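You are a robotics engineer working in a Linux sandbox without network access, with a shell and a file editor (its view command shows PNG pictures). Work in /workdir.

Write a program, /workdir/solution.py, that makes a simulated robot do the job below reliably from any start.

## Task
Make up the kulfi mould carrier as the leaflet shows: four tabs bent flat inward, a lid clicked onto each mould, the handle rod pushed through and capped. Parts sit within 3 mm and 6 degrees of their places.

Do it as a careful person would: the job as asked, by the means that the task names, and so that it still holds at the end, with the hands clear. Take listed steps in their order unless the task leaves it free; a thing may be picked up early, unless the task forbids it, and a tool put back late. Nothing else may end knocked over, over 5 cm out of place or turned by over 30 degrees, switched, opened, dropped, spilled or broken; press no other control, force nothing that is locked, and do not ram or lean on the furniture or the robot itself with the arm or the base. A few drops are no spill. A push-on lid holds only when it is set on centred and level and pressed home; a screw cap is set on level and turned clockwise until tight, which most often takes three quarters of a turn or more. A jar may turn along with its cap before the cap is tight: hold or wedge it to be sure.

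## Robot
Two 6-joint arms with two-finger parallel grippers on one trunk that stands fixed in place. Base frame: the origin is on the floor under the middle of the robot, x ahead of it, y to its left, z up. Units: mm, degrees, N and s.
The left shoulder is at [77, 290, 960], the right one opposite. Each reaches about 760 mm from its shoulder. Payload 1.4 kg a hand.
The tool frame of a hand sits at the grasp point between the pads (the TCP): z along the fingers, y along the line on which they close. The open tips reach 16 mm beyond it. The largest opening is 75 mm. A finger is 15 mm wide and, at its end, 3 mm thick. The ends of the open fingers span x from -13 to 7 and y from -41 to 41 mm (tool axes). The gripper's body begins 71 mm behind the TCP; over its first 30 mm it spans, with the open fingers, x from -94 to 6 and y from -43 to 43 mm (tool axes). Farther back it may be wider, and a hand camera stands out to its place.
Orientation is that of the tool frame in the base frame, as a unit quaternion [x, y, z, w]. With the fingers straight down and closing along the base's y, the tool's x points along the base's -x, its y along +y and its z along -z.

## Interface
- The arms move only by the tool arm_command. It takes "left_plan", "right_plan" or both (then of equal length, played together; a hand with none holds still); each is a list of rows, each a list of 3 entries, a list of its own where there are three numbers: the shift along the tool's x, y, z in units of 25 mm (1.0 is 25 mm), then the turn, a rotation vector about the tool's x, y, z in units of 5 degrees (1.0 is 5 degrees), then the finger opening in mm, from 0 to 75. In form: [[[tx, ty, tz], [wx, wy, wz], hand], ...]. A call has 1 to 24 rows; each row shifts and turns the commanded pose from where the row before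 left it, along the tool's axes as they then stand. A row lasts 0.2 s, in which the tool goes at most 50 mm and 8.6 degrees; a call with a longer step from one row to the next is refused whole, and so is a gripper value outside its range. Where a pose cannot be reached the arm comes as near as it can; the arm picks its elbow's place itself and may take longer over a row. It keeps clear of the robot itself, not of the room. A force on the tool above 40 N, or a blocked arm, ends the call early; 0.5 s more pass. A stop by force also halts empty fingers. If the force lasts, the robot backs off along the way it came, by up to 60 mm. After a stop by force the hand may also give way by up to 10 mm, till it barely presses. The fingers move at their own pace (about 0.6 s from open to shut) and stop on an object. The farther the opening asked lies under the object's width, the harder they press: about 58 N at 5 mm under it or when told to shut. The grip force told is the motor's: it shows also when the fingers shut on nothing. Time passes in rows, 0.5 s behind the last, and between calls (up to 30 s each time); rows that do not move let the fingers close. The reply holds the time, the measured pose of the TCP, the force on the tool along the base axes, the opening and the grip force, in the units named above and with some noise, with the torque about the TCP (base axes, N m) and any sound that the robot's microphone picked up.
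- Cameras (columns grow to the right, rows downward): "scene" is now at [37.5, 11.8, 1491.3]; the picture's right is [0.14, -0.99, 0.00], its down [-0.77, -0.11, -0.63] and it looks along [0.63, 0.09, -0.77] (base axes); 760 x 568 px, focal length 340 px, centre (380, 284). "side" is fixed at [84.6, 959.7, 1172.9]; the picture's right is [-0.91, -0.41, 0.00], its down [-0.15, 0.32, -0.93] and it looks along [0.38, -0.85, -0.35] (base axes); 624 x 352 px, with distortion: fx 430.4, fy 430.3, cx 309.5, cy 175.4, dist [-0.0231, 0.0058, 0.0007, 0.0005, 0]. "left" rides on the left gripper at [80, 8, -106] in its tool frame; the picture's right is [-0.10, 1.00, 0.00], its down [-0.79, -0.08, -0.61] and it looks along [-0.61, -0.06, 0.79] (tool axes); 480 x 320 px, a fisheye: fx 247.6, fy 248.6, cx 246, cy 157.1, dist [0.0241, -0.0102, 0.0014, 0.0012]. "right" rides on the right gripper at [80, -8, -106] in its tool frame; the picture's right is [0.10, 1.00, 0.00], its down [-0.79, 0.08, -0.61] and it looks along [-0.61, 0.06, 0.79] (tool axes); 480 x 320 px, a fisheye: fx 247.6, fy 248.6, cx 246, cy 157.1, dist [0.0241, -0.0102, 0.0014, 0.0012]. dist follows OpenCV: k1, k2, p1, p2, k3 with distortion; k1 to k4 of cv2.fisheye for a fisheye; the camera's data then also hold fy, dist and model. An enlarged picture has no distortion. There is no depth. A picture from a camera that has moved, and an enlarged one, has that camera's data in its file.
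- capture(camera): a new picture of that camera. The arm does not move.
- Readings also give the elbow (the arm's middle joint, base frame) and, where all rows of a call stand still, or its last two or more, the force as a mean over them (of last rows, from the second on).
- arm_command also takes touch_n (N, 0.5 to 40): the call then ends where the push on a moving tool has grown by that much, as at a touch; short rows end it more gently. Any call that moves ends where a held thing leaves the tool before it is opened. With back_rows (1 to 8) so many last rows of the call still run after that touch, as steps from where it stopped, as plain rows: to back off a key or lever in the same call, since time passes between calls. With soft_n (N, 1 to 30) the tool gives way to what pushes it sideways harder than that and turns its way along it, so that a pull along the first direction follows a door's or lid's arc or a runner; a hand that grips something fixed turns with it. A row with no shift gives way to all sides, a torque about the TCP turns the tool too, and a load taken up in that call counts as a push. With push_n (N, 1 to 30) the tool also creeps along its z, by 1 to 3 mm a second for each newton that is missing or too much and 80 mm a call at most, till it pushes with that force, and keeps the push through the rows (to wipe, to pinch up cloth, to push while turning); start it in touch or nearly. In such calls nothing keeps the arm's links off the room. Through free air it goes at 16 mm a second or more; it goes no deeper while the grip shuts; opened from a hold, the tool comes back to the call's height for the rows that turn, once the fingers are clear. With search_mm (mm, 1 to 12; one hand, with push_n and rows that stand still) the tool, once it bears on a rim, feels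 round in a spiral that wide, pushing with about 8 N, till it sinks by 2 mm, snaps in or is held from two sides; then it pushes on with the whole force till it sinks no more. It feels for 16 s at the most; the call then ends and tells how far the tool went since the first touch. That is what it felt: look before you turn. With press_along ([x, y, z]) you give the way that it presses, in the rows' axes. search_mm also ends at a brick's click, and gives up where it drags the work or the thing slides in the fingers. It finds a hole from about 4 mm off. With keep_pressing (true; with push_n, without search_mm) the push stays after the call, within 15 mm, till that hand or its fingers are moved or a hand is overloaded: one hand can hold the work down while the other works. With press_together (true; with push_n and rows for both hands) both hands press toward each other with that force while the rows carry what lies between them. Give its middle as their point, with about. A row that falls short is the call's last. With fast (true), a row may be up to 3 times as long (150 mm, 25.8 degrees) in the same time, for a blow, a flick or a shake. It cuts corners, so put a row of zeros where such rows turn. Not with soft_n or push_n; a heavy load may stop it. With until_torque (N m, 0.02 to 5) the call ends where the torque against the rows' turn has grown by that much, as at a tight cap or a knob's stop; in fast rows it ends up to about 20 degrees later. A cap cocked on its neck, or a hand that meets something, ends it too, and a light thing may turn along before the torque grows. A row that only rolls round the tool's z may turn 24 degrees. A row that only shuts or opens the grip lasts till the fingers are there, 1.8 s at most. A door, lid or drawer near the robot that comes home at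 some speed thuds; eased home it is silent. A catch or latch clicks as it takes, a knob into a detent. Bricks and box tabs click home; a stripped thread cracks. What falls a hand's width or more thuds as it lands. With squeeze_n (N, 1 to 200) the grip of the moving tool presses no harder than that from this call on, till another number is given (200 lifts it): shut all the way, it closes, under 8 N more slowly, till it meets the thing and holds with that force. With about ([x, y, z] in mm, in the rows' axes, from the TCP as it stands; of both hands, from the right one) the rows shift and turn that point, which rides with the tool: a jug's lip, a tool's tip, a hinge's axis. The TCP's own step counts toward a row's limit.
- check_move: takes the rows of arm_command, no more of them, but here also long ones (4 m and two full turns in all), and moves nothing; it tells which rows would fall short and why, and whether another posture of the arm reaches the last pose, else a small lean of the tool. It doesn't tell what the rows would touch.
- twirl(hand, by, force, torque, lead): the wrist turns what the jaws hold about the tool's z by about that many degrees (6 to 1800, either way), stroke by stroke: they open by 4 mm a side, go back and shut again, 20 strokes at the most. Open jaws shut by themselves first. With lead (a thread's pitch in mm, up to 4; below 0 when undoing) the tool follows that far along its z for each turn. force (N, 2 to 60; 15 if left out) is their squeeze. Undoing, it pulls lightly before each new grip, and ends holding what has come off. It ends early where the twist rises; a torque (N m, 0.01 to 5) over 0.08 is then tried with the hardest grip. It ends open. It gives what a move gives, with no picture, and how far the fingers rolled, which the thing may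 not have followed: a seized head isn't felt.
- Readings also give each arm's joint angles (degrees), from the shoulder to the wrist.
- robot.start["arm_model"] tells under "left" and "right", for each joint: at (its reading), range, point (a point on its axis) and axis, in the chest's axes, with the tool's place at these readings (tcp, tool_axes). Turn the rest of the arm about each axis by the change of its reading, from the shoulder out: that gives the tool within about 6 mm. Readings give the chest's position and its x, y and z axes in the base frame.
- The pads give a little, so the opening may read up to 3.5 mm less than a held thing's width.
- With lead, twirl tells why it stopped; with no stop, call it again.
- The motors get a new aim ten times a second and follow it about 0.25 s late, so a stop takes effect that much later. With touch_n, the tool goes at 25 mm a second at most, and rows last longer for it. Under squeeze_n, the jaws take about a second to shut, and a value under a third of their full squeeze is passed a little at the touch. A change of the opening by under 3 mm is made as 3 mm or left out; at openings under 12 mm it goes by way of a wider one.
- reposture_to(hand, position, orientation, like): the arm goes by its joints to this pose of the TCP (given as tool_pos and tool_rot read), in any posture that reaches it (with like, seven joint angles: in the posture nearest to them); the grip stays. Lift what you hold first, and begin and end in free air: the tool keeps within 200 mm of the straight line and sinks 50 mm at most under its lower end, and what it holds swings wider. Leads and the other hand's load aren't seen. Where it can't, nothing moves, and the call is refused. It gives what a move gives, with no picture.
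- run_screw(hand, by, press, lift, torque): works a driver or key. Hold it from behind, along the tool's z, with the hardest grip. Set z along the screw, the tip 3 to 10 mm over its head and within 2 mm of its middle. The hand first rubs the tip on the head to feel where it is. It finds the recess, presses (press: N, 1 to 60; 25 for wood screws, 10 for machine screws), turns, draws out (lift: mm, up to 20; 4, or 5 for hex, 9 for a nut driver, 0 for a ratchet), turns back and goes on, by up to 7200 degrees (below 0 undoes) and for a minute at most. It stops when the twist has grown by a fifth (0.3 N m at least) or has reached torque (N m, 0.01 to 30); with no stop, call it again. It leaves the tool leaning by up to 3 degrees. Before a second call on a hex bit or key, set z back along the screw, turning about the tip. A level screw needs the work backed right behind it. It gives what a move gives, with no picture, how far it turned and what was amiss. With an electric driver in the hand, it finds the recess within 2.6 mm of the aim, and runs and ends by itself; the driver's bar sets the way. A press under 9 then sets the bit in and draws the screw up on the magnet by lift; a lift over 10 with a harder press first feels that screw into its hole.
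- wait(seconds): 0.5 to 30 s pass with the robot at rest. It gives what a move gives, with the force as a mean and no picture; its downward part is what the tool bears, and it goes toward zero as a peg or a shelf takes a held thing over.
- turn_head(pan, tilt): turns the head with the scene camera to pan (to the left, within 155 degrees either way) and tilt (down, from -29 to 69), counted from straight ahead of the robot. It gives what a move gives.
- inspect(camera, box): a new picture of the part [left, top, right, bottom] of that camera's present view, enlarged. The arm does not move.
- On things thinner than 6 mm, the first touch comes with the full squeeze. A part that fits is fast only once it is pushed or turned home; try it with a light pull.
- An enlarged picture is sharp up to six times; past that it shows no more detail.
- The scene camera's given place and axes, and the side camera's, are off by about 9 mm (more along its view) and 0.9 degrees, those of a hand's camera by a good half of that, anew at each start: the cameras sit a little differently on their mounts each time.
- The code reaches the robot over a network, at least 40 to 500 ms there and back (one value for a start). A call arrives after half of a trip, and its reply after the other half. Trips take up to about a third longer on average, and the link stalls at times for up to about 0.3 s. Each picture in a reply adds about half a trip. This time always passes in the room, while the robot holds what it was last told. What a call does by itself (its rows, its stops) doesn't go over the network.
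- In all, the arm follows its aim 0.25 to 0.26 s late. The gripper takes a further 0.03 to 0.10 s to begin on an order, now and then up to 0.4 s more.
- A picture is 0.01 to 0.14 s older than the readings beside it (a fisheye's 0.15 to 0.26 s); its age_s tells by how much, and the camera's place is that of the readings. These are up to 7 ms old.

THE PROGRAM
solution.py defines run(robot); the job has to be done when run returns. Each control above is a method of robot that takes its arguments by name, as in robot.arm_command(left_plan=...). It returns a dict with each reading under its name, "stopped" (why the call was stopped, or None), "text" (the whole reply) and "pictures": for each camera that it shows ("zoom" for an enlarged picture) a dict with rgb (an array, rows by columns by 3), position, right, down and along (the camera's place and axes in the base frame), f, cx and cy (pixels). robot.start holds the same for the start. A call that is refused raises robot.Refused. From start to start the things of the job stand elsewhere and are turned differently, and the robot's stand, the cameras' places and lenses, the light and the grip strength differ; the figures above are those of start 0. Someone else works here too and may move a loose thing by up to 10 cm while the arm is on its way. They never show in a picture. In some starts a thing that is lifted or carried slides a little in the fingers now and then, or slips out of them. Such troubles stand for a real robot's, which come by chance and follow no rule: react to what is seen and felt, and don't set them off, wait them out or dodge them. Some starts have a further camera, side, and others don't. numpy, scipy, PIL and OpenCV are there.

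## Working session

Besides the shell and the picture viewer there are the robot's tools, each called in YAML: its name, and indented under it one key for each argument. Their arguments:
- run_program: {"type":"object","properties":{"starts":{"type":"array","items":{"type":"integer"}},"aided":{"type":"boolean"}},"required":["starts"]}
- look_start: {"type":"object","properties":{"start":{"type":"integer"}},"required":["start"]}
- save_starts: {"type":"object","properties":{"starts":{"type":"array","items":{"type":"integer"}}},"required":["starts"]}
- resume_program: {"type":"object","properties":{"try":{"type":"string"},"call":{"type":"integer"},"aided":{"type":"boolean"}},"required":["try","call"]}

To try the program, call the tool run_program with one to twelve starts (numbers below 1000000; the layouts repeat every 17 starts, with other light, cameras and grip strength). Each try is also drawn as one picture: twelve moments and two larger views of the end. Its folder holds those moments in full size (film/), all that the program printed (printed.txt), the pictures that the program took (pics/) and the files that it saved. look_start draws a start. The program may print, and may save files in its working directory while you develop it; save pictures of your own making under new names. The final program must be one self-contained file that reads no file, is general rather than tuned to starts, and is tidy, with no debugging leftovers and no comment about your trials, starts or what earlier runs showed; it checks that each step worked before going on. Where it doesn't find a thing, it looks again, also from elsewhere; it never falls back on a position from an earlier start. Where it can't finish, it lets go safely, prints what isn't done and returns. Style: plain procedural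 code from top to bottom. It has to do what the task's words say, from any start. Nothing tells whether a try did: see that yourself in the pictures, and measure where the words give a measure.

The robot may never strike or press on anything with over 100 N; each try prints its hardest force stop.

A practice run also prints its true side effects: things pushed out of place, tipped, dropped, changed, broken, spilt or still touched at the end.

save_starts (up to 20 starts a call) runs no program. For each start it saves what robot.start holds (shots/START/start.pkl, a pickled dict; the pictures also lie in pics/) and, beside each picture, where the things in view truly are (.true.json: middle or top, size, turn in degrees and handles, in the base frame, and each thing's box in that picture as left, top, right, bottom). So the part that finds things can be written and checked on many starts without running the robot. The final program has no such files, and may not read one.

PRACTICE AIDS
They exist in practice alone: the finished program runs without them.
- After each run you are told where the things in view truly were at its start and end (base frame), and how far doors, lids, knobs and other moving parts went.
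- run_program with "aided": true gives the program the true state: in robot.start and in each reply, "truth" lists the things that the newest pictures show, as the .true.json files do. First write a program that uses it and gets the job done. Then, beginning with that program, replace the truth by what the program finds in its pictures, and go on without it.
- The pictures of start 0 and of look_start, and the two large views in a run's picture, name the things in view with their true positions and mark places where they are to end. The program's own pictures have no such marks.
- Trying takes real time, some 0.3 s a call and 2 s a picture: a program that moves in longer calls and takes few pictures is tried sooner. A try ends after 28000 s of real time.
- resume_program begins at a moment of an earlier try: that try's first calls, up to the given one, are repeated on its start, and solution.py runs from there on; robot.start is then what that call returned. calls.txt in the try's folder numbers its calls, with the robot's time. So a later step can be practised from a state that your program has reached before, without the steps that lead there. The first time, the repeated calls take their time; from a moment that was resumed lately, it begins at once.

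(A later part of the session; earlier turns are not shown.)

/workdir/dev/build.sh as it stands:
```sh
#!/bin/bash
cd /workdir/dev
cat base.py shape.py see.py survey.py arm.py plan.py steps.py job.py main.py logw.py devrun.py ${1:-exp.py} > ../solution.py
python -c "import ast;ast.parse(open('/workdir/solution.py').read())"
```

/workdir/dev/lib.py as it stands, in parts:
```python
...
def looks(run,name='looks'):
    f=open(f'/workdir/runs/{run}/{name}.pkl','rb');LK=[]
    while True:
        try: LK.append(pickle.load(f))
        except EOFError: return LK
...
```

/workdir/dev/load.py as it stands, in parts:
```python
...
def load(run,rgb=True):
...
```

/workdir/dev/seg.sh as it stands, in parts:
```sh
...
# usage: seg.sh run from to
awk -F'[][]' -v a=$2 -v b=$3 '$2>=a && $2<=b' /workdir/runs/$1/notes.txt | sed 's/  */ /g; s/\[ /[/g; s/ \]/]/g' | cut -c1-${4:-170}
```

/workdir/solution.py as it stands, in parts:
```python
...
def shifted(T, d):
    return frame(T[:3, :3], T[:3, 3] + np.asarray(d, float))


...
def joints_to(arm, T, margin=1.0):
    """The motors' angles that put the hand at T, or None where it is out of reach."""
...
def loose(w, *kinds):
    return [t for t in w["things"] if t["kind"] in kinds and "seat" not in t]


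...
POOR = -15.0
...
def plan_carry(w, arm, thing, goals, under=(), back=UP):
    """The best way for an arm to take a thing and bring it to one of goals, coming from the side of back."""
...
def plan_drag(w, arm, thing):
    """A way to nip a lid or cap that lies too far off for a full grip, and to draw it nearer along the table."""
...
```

run_program:
  starts: [22,24,31,20,25,32]

```text
start 22: the program ran to its end; ended at 458 s after 265 calls; force stops 0; side effects: none; picture: runs/032_start22/film.png
truly, at the start (base frame, mm): carrier pan middle [454.0, 237.0, 786.0], turned -179.0 degrees; hole plate middle [544.0, 580.0, 824.0], turned -96.0 degrees; kulfi mould middle [586.0, 110.0, 803.0], turned -26.0 degrees; kulfi mould middle [699.0, -55.0, 803.0], turned -88.0 degrees; kulfi mould middle [691.0, 57.0, 803.0], turned -139.0 degrees; kulfi mould middle [475.0, 124.0, 803.0], turned -34.0 degrees; kulfi mould middle [588.0, -159.0, 803.0], turned 74.0 degrees; kulfi mould middle [395.0, -219.0, 803.0], turned -93.0 degrees; handle rod middle [384.0, 495.0, 780.0], turned -172.0 degrees; mould lid middle [395.0, 55.0, 766.0], turned -90.0 degrees; mould lid middle [395.0, -23.0, 766.0], turned 117.0 degrees; mould lid middle [377.0, -93.0, 766.0], turned 90.0 degrees; mould lid middle [468.0, 27.0, 766.0], turned -92.0 degrees; mould lid middle [352.0, 125.0, 766.0], turned -20.0 degrees; mould lid middle [451.0, -139.0, 766.0], turned -112.0 degrees; rod cap middle [602.0, 301.0, 768.0], turned 22.0 degrees
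truly, at the end (base frame, mm): carrier pan middle [403.0, 132.0, 786.0], turned -90.0 degrees; hole plate middle [404.0, 131.0, 858.0], turned -90.0 degrees; kulfi mould middle [586.0, 110.0, 803.0], turned -26.0 degrees; kulfi mould middle [699.0, -55.0, 803.0], turned -88.0 degrees; kulfi mould middle [691.0, 57.0, 803.0], turned -139.0 degrees; kulfi mould middle [474.0, 369.0, 803.0], turned 2.0 degrees; kulfi mould middle [588.0, -159.0, 803.0], turned 74.0 degrees; kulfi mould middle [395.0, -219.0, 803.0], turned -93.0 degrees; handle rod middle [405.0, 133.0, 894.0], turned 180.0 degrees; mould lid middle [350.0, -292.0, 766.0], turned -151.0 degrees; mould lid middle [395.0, -23.0, 766.0], turned 117.0 degrees; mould lid middle [377.0, -93.0, 766.0], turned 90.0 degrees; mould lid middle [352.0, -409.0, 766.0], turned -152.0 degrees; mould lid middle [431.0, -349.0, 766.0], turned -91.0 degrees; mould lid middle [451.0, -139.0, 766.0], turned -112.0 degrees; rod cap middle [404.0, 11.0, 894.0], turned 0.0 degrees
Not done: tabs bent flat (0 of 4); moulds in the holes (0 of 6); lids clicked on (0 of 6).

start 24: the program ran to its end; ended at 456 s after 220 calls; force stops 0; side effects: none; picture: runs/032_start24/film.png
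truly, at the start (base frame, mm): carrier pan middle [508.0, 155.0, 786.0], turned -80.0 degrees; hole plate middle [566.0, 542.0, 819.0], turned 88.0 degrees; kulfi mould middle [691.0, -129.0, 803.0], turned 16.0 degrees; kulfi mould middle [495.0, -205.0, 803.0], turned 102.0 degrees; kulfi mould middle [666.0, -215.0, 803.0], turned -168.0 degrees; kulfi mould middle [634.0, 0.0, 803.0], turned -51.0 degrees; kulfi mould middle [616.0, -288.0, 803.0], turned 74.0 degrees; kulfi mould middle [617.0, -124.0, 809.0], turned -99.0 degrees; handle rod middle [439.0, 469.0, 780.0], turned -176.0 degrees; mould lid middle [370.0, -31.0, 766.0], turned -5.0 degrees; mould lid middle [391.0, -122.0, 766.0], turned -123.0 degrees; mould lid middle [423.0, -246.0, 766.0], turned 72.0 degrees; mould lid middle [457.0, -20.0, 766.0], turned 51.0 degrees; mould lid middle [376.0, 73.0, 766.0], turned -51.0 degrees; mould lid middle [527.0, -287.0, 766.0], turned 39.0 degrees; rod cap middle [564.0, 327.0, 768.0], turned -40.0 degrees
truly, at the end (base frame, mm): carrier pan middle [405.0, 131.0, 786.0], turned -90.0 degrees; hole plate middle [405.0, 131.0, 858.0], turned 91.0 degrees; kulfi mould middle [691.0, -129.0, 803.0], turned 16.0 degrees; kulfi mould middle [495.0, -205.0, 803.0], turned 102.0 degrees; kulfi mould middle [666.0, -215.0, 803.0], turned -168.0 degrees; kulfi mould middle [634.0, 0.0, 803.0], turned -51.0 degrees; kulfi mould middle [616.0, -288.0, 803.0], turned 74.0 degrees; kulfi mould middle [617.0, -124.0, 809.0], turned -99.0 degrees; handle rod middle [405.0, 132.0, 894.0], turned -179.0 degrees; mould lid middle [370.0, -31.0, 766.0], turned -5.0 degrees; mould lid middle [391.0, -122.0, 766.0], turned -123.0 degrees; mould lid middle [423.0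, -246.0, 766.0], turned 72.0 degrees; mould lid middle [457.0, -20.0, 766.0], turned 51.0 degrees; mould lid middle [396.0, -340.0, 766.0], turned -109.0 degrees; mould lid middle [527.0, -287.0, 766.0], turned 39.0 degrees; rod cap middle [407.0, 10.0, 894.0], turned 1.0 degrees
Taking stock, because the lid is not where it was.
Not done: tabs bent flat (0 of 4); moulds in the holes (0 of 6); lids clicked on (0 of 6).

start 31: the program ran to its end; ended at 370 s after 209 calls; force stops 0; side effects: none; picture: runs/032_start31/film.png
truly, at the start (base frame, mm): carrier pan middle [508.0, 211.0, 786.0], turned -95.0 degrees; hole plate middle [493.0, 506.0, 824.0], turned -88.0 degrees; kulfi mould middle [514.0, -253.0, 803.0], turned -177.0 degrees; kulfi mould middle [651.0, -49.0, 803.0], turned 10.0 degrees; kulfi mould middle [492.0, 58.0, 803.0], turned 145.0 degrees; kulfi mould middle [585.0, 46.0, 803.0], turned -109.0 degrees; kulfi mould middle [503.0, -75.0, 809.0], turned -90.0 degrees; kulfi mould middle [633.0, -129.0, 803.0], turned 163.0 degrees; handle rod middle [373.0, 397.0, 780.0], turned -168.0 degrees; mould lid middle [340.0, 85.0, 766.0], turned 45.0 degrees; mould lid middle [386.0, 207.0, 766.0], turned 115.0 degrees; mould lid middle [336.0, -172.0, 766.0], turned -79.0 degrees; mould lid middle [361.0, -1.0, 766.0], turned 132.0 degrees; mould lid middle [412.0, -91.0, 766.0], turned -154.0 degrees; mould lid middle [417.0, -190.0, 766.0], turned -163.0 degrees; rod cap middle [361.0, 640.0, 768.0], turned 67.0 degrees
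truly, at the end (base frame, mm): carrier pan middle [442.0, 144.0, 786.0], turned -91.0 degrees; hole plate middle [443.0, 142.0, 858.0], turned -91.0 degrees; kulfi mould middle [514.0, -253.0, 803.0], turned -177.0 degrees; kulfi mould middle [651.0, -49.0, 803.0], turned 10.0 degrees; kulfi mould middle [379.0, -267.0, 803.0], turned 109.0 degrees; kulfi mould middle [585.0, 46.0, 803.0], turned -109.0 degrees; kulfi mould middle [503.0, -75.0, 809.0], turned -90.0 degrees; kulfi mould middle [633.0, -129.0, 803.0], turned 163.0 degrees; handle rod middle [444.0, 144.0, 894.0], turned 179.0 degrees; mould lid middle [340.0, 85.0, 766.0], turned 45.0 degrees; mould lid middle [346.0, -347.0, 766.0], turned 42.0 degrees; mould lid middle [336.0, -172.0, 766.0], turned -79.0 degrees; mould lid middle [361.0, -1.0, 766.0], turned 132.0 degrees; mould lid middle [412.0, -91.0, 766.0], turned -154.0 degrees; mould lid middle [417.0, -190.0, 766.0], turned -163.0 degrees; rod cap middle [443.0, 22.0, 894.0], turned -1.0 degrees
Not done: tabs bent flat (0 of 4); moulds in the holes (0 of 6); lids clicked on (0 of 6).

start 20: the program ran to its end; ended at 425 s after 233 calls; force stops 0; side effects: none; picture: runs/032_start20/film.png
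truly, at the start (base frame, mm): carrier pan middle [526.0, 191.0, 786.0], turned -100.0 degrees; hole plate middle [561.0, 518.0, 822.0], turned 88.0 degrees; kulfi mould middle [533.0, 44.0, 803.0], turned -174.0 degrees; kulfi mould middle [685.0, -182.0, 803.0], turned 99.0 degrees; kulfi mould middle [495.0, -239.0, 803.0], turned 176.0 degrees; kulfi mould middle [373.0, 147.0, 803.0], turned -30.0 degrees; kulfi mould middle [604.0, 41.0, 803.0], turned 103.0 degrees; kulfi mould middle [694.0, -98.0, 803.0], turned -20.0 degrees; handle rod middle [432.0, 458.0, 780.0], turned 174.0 degrees; mould lid middle [390.0, 66.0, 766.0], turned -105.0 degrees; mould lid middle [379.0, -86.0, 766.0], turned -84.0 degrees; mould lid middle [384.0, -183.0, 766.0], turned -68.0 degrees; mould lid middle [392.0, -13.0, 766.0], turned -86.0 degrees; mould lid middle [467.0, -77.0, 766.0], turned -104.0 degrees; mould lid middle [473.0, -167.0, 766.0], turned -97.0 degrees; rod cap middle [356.0, 529.0, 768.0], turned -49.0 degrees
truly, at the end (base frame, mm): carrier pan middle [401.0, 139.0, 786.0], turned -90.0 degrees; hole plate middle [399.0, 138.0, 858.0], turned 90.0 degrees; kulfi mould middle [533.0, 44.0, 803.0], turned -174.0 degrees; kulfi mould middle [685.0, -182.0, 803.0], turned 99.0 degrees; kulfi mould middle [495.0, -239.0, 803.0], turned 176.0 degrees; kulfi mould middle [355.0, 342.0, 803.0], turned 6.0 degrees; kulfi mould middle [604.0, 41.0, 803.0], turned 103.0 degrees; kulfi mould middle [694.0, -98.0, 803.0], turned -20.0 degrees; handle rod middle [399.0, 140.0, 894.0], turned -180.0 degrees; mould lid middle [398.0, -284.0, 766.0], turned -142.0 degrees; mould lid middle [379.0, -86.0, 766.0], turned -84.0 degrees; mould lid middle [384.0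, -183.0, 766.0], turned -68.0 degrees; mould lid middle [392.0, -13.0, 766.0], turned -86.0 degrees; mould lid middle [467.0, -77.0, 766.0], turned -104.0 degrees; mould lid middle [473.0, -167.0, 766.0], turned -97.0 degrees; rod cap middle [399.0, 18.0, 894.0], turned 0.0 degrees
Taking stock, because the plate is not where it was.
Not done: tabs bent flat (0 of 4); moulds in the holes (0 of 6); lids clicked on (0 of 6).

start 25: the program ran to its end; ended at 499 s after 253 calls; force stops 0; side effects: none; picture: runs/032_start25/film.png
truly, at the start (base frame, mm): carrier pan middle [533.0, 205.0, 786.0], turned 92.0 degrees; hole plate middle [537.0, 450.0, 824.0], turned -91.0 degrees; kulfi mould middle [502.0, -20.0, 803.0], turned -125.0 degrees; kulfi mould middle [689.0, 53.0, 803.0], turned -103.0 degrees; kulfi mould middle [678.0, -17.0, 803.0], turned 150.0 degrees; kulfi mould middle [488.0, -94.0, 803.0], turned 71.0 degrees; kulfi mould middle [690.0, -128.0, 803.0], turned 89.0 degrees; kulfi mould middle [505.0, -180.0, 803.0], turned -143.0 degrees; handle rod middle [409.0, 522.0, 780.0], turned 178.0 degrees; mould lid middle [403.0, -224.0, 766.0], turned 5.0 degrees; mould lid middle [392.0, 88.0, 766.0], turned -159.0 degrees; mould lid middle [414.0, -29.0, 766.0], turned -95.0 degrees; mould lid middle [471.0, 55.0, 766.0], turned -90.0 degrees; mould lid middle [399.0, 339.0, 766.0], turned 118.0 degrees; mould lid middle [608.0, -184.0, 766.0], turned -76.0 degrees; rod cap middle [413.0, 215.0, 768.0], turned -26.0 degrees
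truly, at the end (base frame, mm): carrier pan middle [424.0, 124.0, 786.0], turned 90.0 degrees; hole plate middle [425.0, 123.0, 858.0], turned -90.0 degrees; kulfi mould middle [433.0, -318.0, 803.0], turned -162.0 degrees; kulfi mould middle [689.0, 53.0, 803.0], turned -103.0 degrees; kulfi mould middle [678.0, -17.0, 803.0], turned 150.0 degrees; kulfi mould middle [488.0, -94.0, 803.0], turned 71.0 degrees; kulfi mould middle [690.0, -128.0, 803.0], turned 89.0 degrees; kulfi mould middle [505.0, -180.0, 803.0], turned -143.0 degrees; handle rod middle [425.0, 124.0, 894.0], turned 180.0 degrees; mould lid middle [403.0, -224.0, 766.0], turned 5.0 degrees; mould lid middle [391.0, -120.0, 766.0], turned 178.0 degrees; mould lid middle [414.0, -29.0, 766.0], turned -95.0 degrees; mould lid middle [415.0, -396.0, 766.0], turned -148.0 degrees; mould lid middle [399.0, 339.0, 766.0], turned 118.0 degrees; mould lid middle [608.0, -184.0, 766.0], turned -76.0 degrees; rod cap middle [425.0, 2.0, 894.0], turned 180.0 degrees
Not done: tabs bent flat (0 of 4); moulds in the holes (0 of 6); lids clicked on (0 of 6).

start 32: the program ran to its end; ended at 460 s after 256 calls; force stops 0; side effects: none; picture: runs/032_start32/film.png
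truly, at the start (base frame, mm): carrier pan middle [537.0, 260.0, 786.0], turned -105.0 degrees; hole plate middle [526.0, 510.0, 824.0], turned -92.0 degrees; kulfi mould middle [610.0, 98.0, 803.0], turned -35.0 degrees; kulfi mould middle [691.0, -170.0, 803.0], turned -175.0 degrees; kulfi mould middle [459.0, -199.0, 803.0], turned -7.0 degrees; kulfi mould middle [522.0, 103.0, 803.0], turned 19.0 degrees; kulfi mould middle [595.0, -182.0, 803.0], turned -81.0 degrees; kulfi mould middle [504.0, -128.0, 803.0], turned 163.0 degrees; handle rod middle [420.0, 566.0, 780.0], turned 177.0 degrees; mould lid middle [366.0, 74.0, 766.0], turned -160.0 degrees; mould lid middle [401.0, -39.0, 766.0], turned -85.0 degrees; mould lid middle [413.0, -113.0, 766.0], turned -74.0 degrees; mould lid middle [446.0, 61.0, 766.0], turned -179.0 degrees; mould lid middle [469.0, -34.0, 766.0], turned -87.0 degrees; mould lid middle [388.0, -202.0, 766.0], turned 34.0 degrees; rod cap middle [391.0, 238.0, 768.0], turned -5.0 degrees
truly, at the end (base frame, mm): carrier pan middle [397.0, 118.0, 786.0], turned -91.0 degrees; hole plate middle [398.0, 117.0, 858.0], turned -91.0 degrees; kulfi mould middle [610.0, 98.0, 803.0], turned -35.0 degrees; kulfi mould middle [691.0, -170.0, 803.0], turned -175.0 degrees; kulfi mould middle [459.0, -199.0, 803.0], turned -7.0 degrees; kulfi mould middle [522.0, 103.0, 803.0], turned 19.0 degrees; kulfi mould middle [595.0, -182.0, 803.0], turned -81.0 degrees; kulfi mould middle [504.0, -128.0, 803.0], turned 163.0 degrees; handle rod middle [400.0, 119.0, 894.0], turned 179.0 degrees; mould lid middle [361.0, -298.0, 766.0], turned 152.0 degrees; mould lid middle [401.0, -39.0, 766.0], turned -85.0 degrees; mould lid middle [413.0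, -113.0, 766.0], turned -74.0 degrees; mould lid middle [425.0, -378.0, 766.0], turned 123.0 degrees; mould lid middle [469.0, -34.0, 766.0], turned -87.0 degrees; mould lid middle [388.0, -202.0, 766.0], turned 34.0 degrees; rod cap middle [397.0, -3.0, 894.0], turned -1.0 degrees
Not done: tabs bent flat (0 of 4); moulds in the holes (0 of 6); lids clicked on (0 of 6).
```

```bash
cd /workdir/dev; for s in 22 24 31 20 25 32; do echo == $s $(grep -cE "\] eye " ../runs/032_start$s/notes.txt) eyes; grep -E "\] eye |on tip|bear in|felt|butts|cap pressed|TEXT (stop|right|left)" ../runs/032_start$s/notes.txt | sed 's/  */ /g; s/\[ /[/g; s/ \]/]/g' | cut -c1-100; done; python - <<'E'
import sys; sys.path.insert(0,'/workdir/dev')
from lib import *
print([(s,[r[0] for r in looks(f'032_start{s}','sights') if r[2]=='right']) for s in (22,24,31,20,25,32)])
E
```

```text
== 22 2 eyes
[190] eye [0.79 14.87 1.79] [3.6 1. 1.1]
[209] eye [-0.39 9.11 0.88] [-1.6 0.3 -2.9]
[249] on tip 0.68 [-0.4 1.61 -2.09]
[249] on tip 0.63 [-0.87 0.24 -0.58]
[254] bear in [-0.26 0.34 -0.76]
[256] cap pressed 12 True [-1.37 -0.31 -0.58] [0.23 1.71 -0.74 -0.05 0.08 -0.09]
== 24 2 eyes
[135] eye [0.17 11.57 1.61] [0.7 0.7 -1.2]
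[151] eye [0.4 11.68 0.33] [-0.7 -0.4 -1.5]
[198] on tip 0.65 [0.39 1.71 -2.19]
[198] on tip 0.61 [-0.55 0.31 -0.34]
[207] bear in [-2.81 6.58 -3.66]
[209] felt round [0.84 -0.67 -1.91]
[211] cap pressed 12 True [0.86 -0.24 -0.82] [0.45 -1.19 -1.58 -0.11 0.19 -0.01]
== 31 2 eyes
[128] eye [-0.13 11.12 -0.56] [1.8 2.3 -1.4]
[145] eye [0.11 10.28 1.85] [1.9 0.9 -1.7]
[191] on tip 0.59 [0.71 0.71 -1.04]
[191] on tip 0.64 [-0.07 0.39 0.]
[198] bear in [-0.45 0.55 -0.68]
[200] cap pressed 12 True [-1.36 0.44 -0.37] [-1.62 0.58 -1.97 -0.01 0.39 -0.12]
== 20 2 eyes
[150] eye [-0.32 13.01 1.69] [1.5 1.9 -1.3]
[166] eye [-1.8 12.24 1.18] [2.4 -0.2 -0.5]
[215] on tip 0.70 [-1.11 0.72 -1.07]
[215] on tip 0.62 [-1.43 0.57 -0.9]
[222] bear in [1.32 1.61 0.61]
[224] cap pressed 12 True [-0.08 0.52 0.54] [-0.03 -1.27 -1.7 -0.66 0.02 -0.15]
== 25 2 eyes
[172] eye [-0.91 12.44 1.39] [7.3 5.2 -1.3]
[189] eye [-0.38 12.79 -0.75] [1. -0.1 -0.5]
[236] on tip 0.76 [1.11 0.83 -1.01]
[236] on tip 0.49 [-0.43 0.53 -0.23]
[242] bear in [0.39 1.01 -1.08]
[244] cap pressed 12 True [-0.34 0.52 -0.53] [0.52 -0.82 -1.52 -0.41 -0.02 -0.07]
== 32 2 eyes
[161] eye [0.53 13.51 0.97] [0.8 1.7 -2.]
[178] eye [1.94 11.33 0.76] [0.6 0.7 -1.3]
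[226] on tip 0.63 [1.08 0.85 -1.23]
[226] on tip 0.66 [0.29 -2.59 -0.08]
[233] bear in [-0.12 5.2 0.97]
[235] felt round [-1.38 4.6 3.08]
[235] cap butts [-1.38 4.6 3.08] [-0.17 -3.69 0.45]
[240] on tip 0.57 [0.65 1.1 -1.5]
[240] on tip 0.69 [0. 0. 0.]
[245] bear in [-0.02 -0.5 -1.05]
[247] cap pressed 12 True [-0.74 -1.27 -0.68] [-0.54 -4.97 0.24 -0.65 0.28 -0.53]
[(22, [249]), (24, [198]), (31, [191]), (20, [215]), (25, [236]), (32, [226, 240])]
```

```bash
cd /workdir/dev; python t53.py 4 032_start24:198 032_start32:226,240 032_start20:215
```

```text
(no output)
```

View /workdir/dev/a.png

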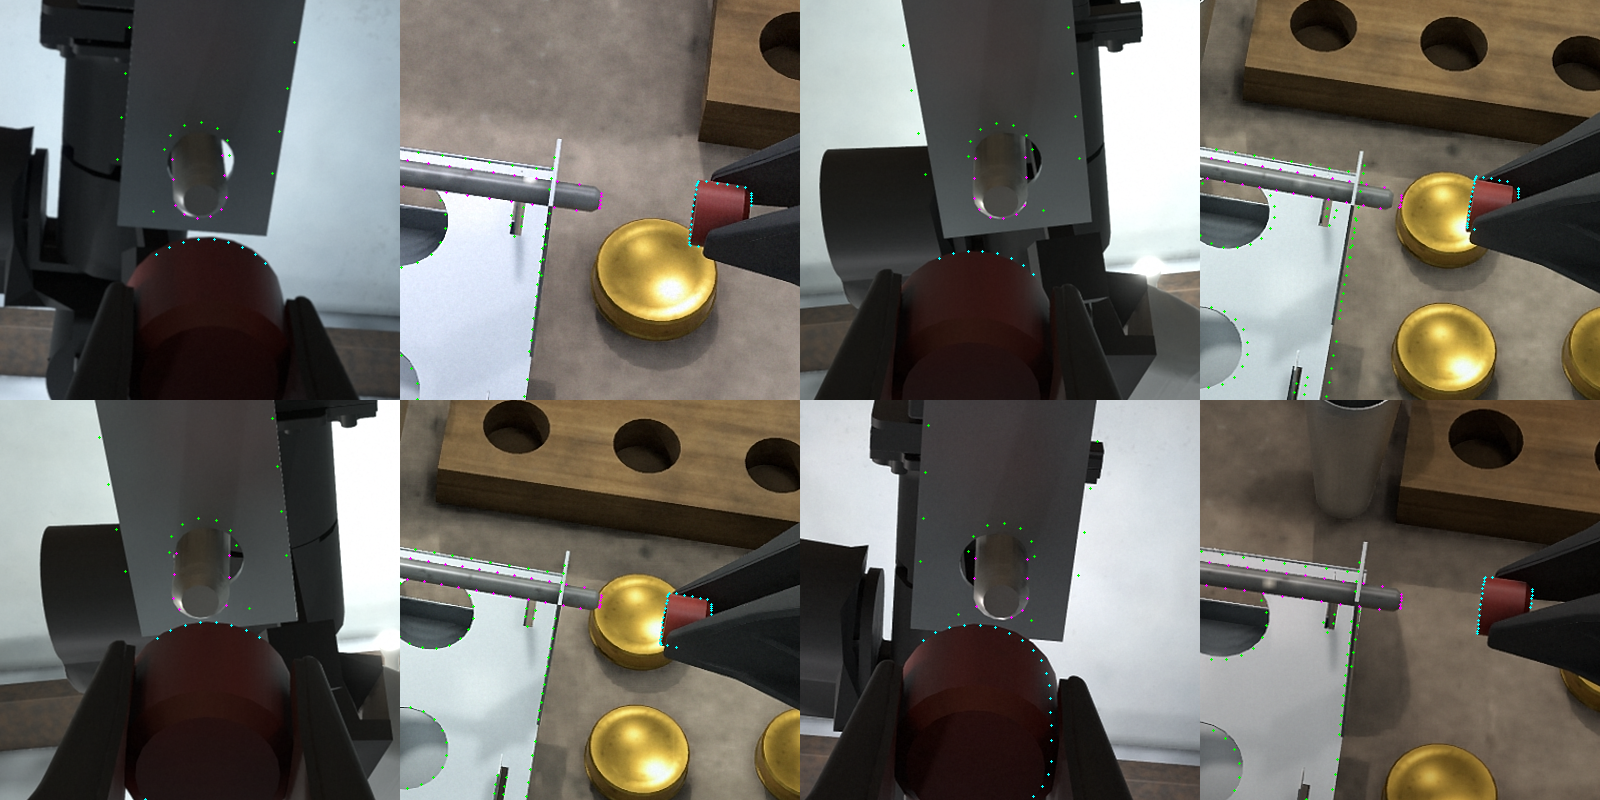

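```bash
cd /workdir/dev
cat > t44.py <<'E'
from lib import *
import glob
np.set_printoptions(precision=2,suppress=True,linewidth=150)
for f in ['/workdir/runs/027_start30/ck_surveyagain_890.80_213.0_188.4.pkl',glob.glob('/workdir/runs/028_start47/ck_setmoulds*')[0]]:
  w=pickle.load(open(f,'rb'))
  lid=max(loose(w,'lid'),key=lambda t:t['pose'][0,3]);print(lid['pose'][:3,3])
  for arm in w['arms'].values():
    arm['fix']=np.eye(4);t=time.time();p=plan_drag(w,arm,lid);print(time.time()-t,p['merit'],p.get('way'),p.get('grasp',np.eye(4))[:3,3])
    if p['merit']>POOR:
        l2=dict(lid,pose=shifted(lid['pose'],p['way']));w2=dict(w,things=[t for t in w['things'] if t is not lid]);print(plan_carry(w2,arm,l2,[])['merit'],joints_to(arm,p['pose']@p['grasp']))
E
python t44.py; ./build.sh; cp ../solution.py old/033.py
```

```text
[707.92  98.51 760.  ]
0.7525486946105957 -2.783189258034546 [-44.89   3.14   0.  ] [-17.7    0.    16.03]
2.7493172922976585 [ 20.88  79.21  33.29  21.46 100.82   7.5 ]
0.49119138717651367 -15.0 None [0. 0. 0.]
[714.23  79.6  760.  ]
0.766287088394165 -2.4428273033908083 [-69.83   4.88   0.  ] [-17.7    0.    16.03]
5.500569292939161 [ 21.16  77.99  35.74  20.14 101.65   8.29]
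0.47320985794067383 -15.0 None [0. 0. 0.]
```

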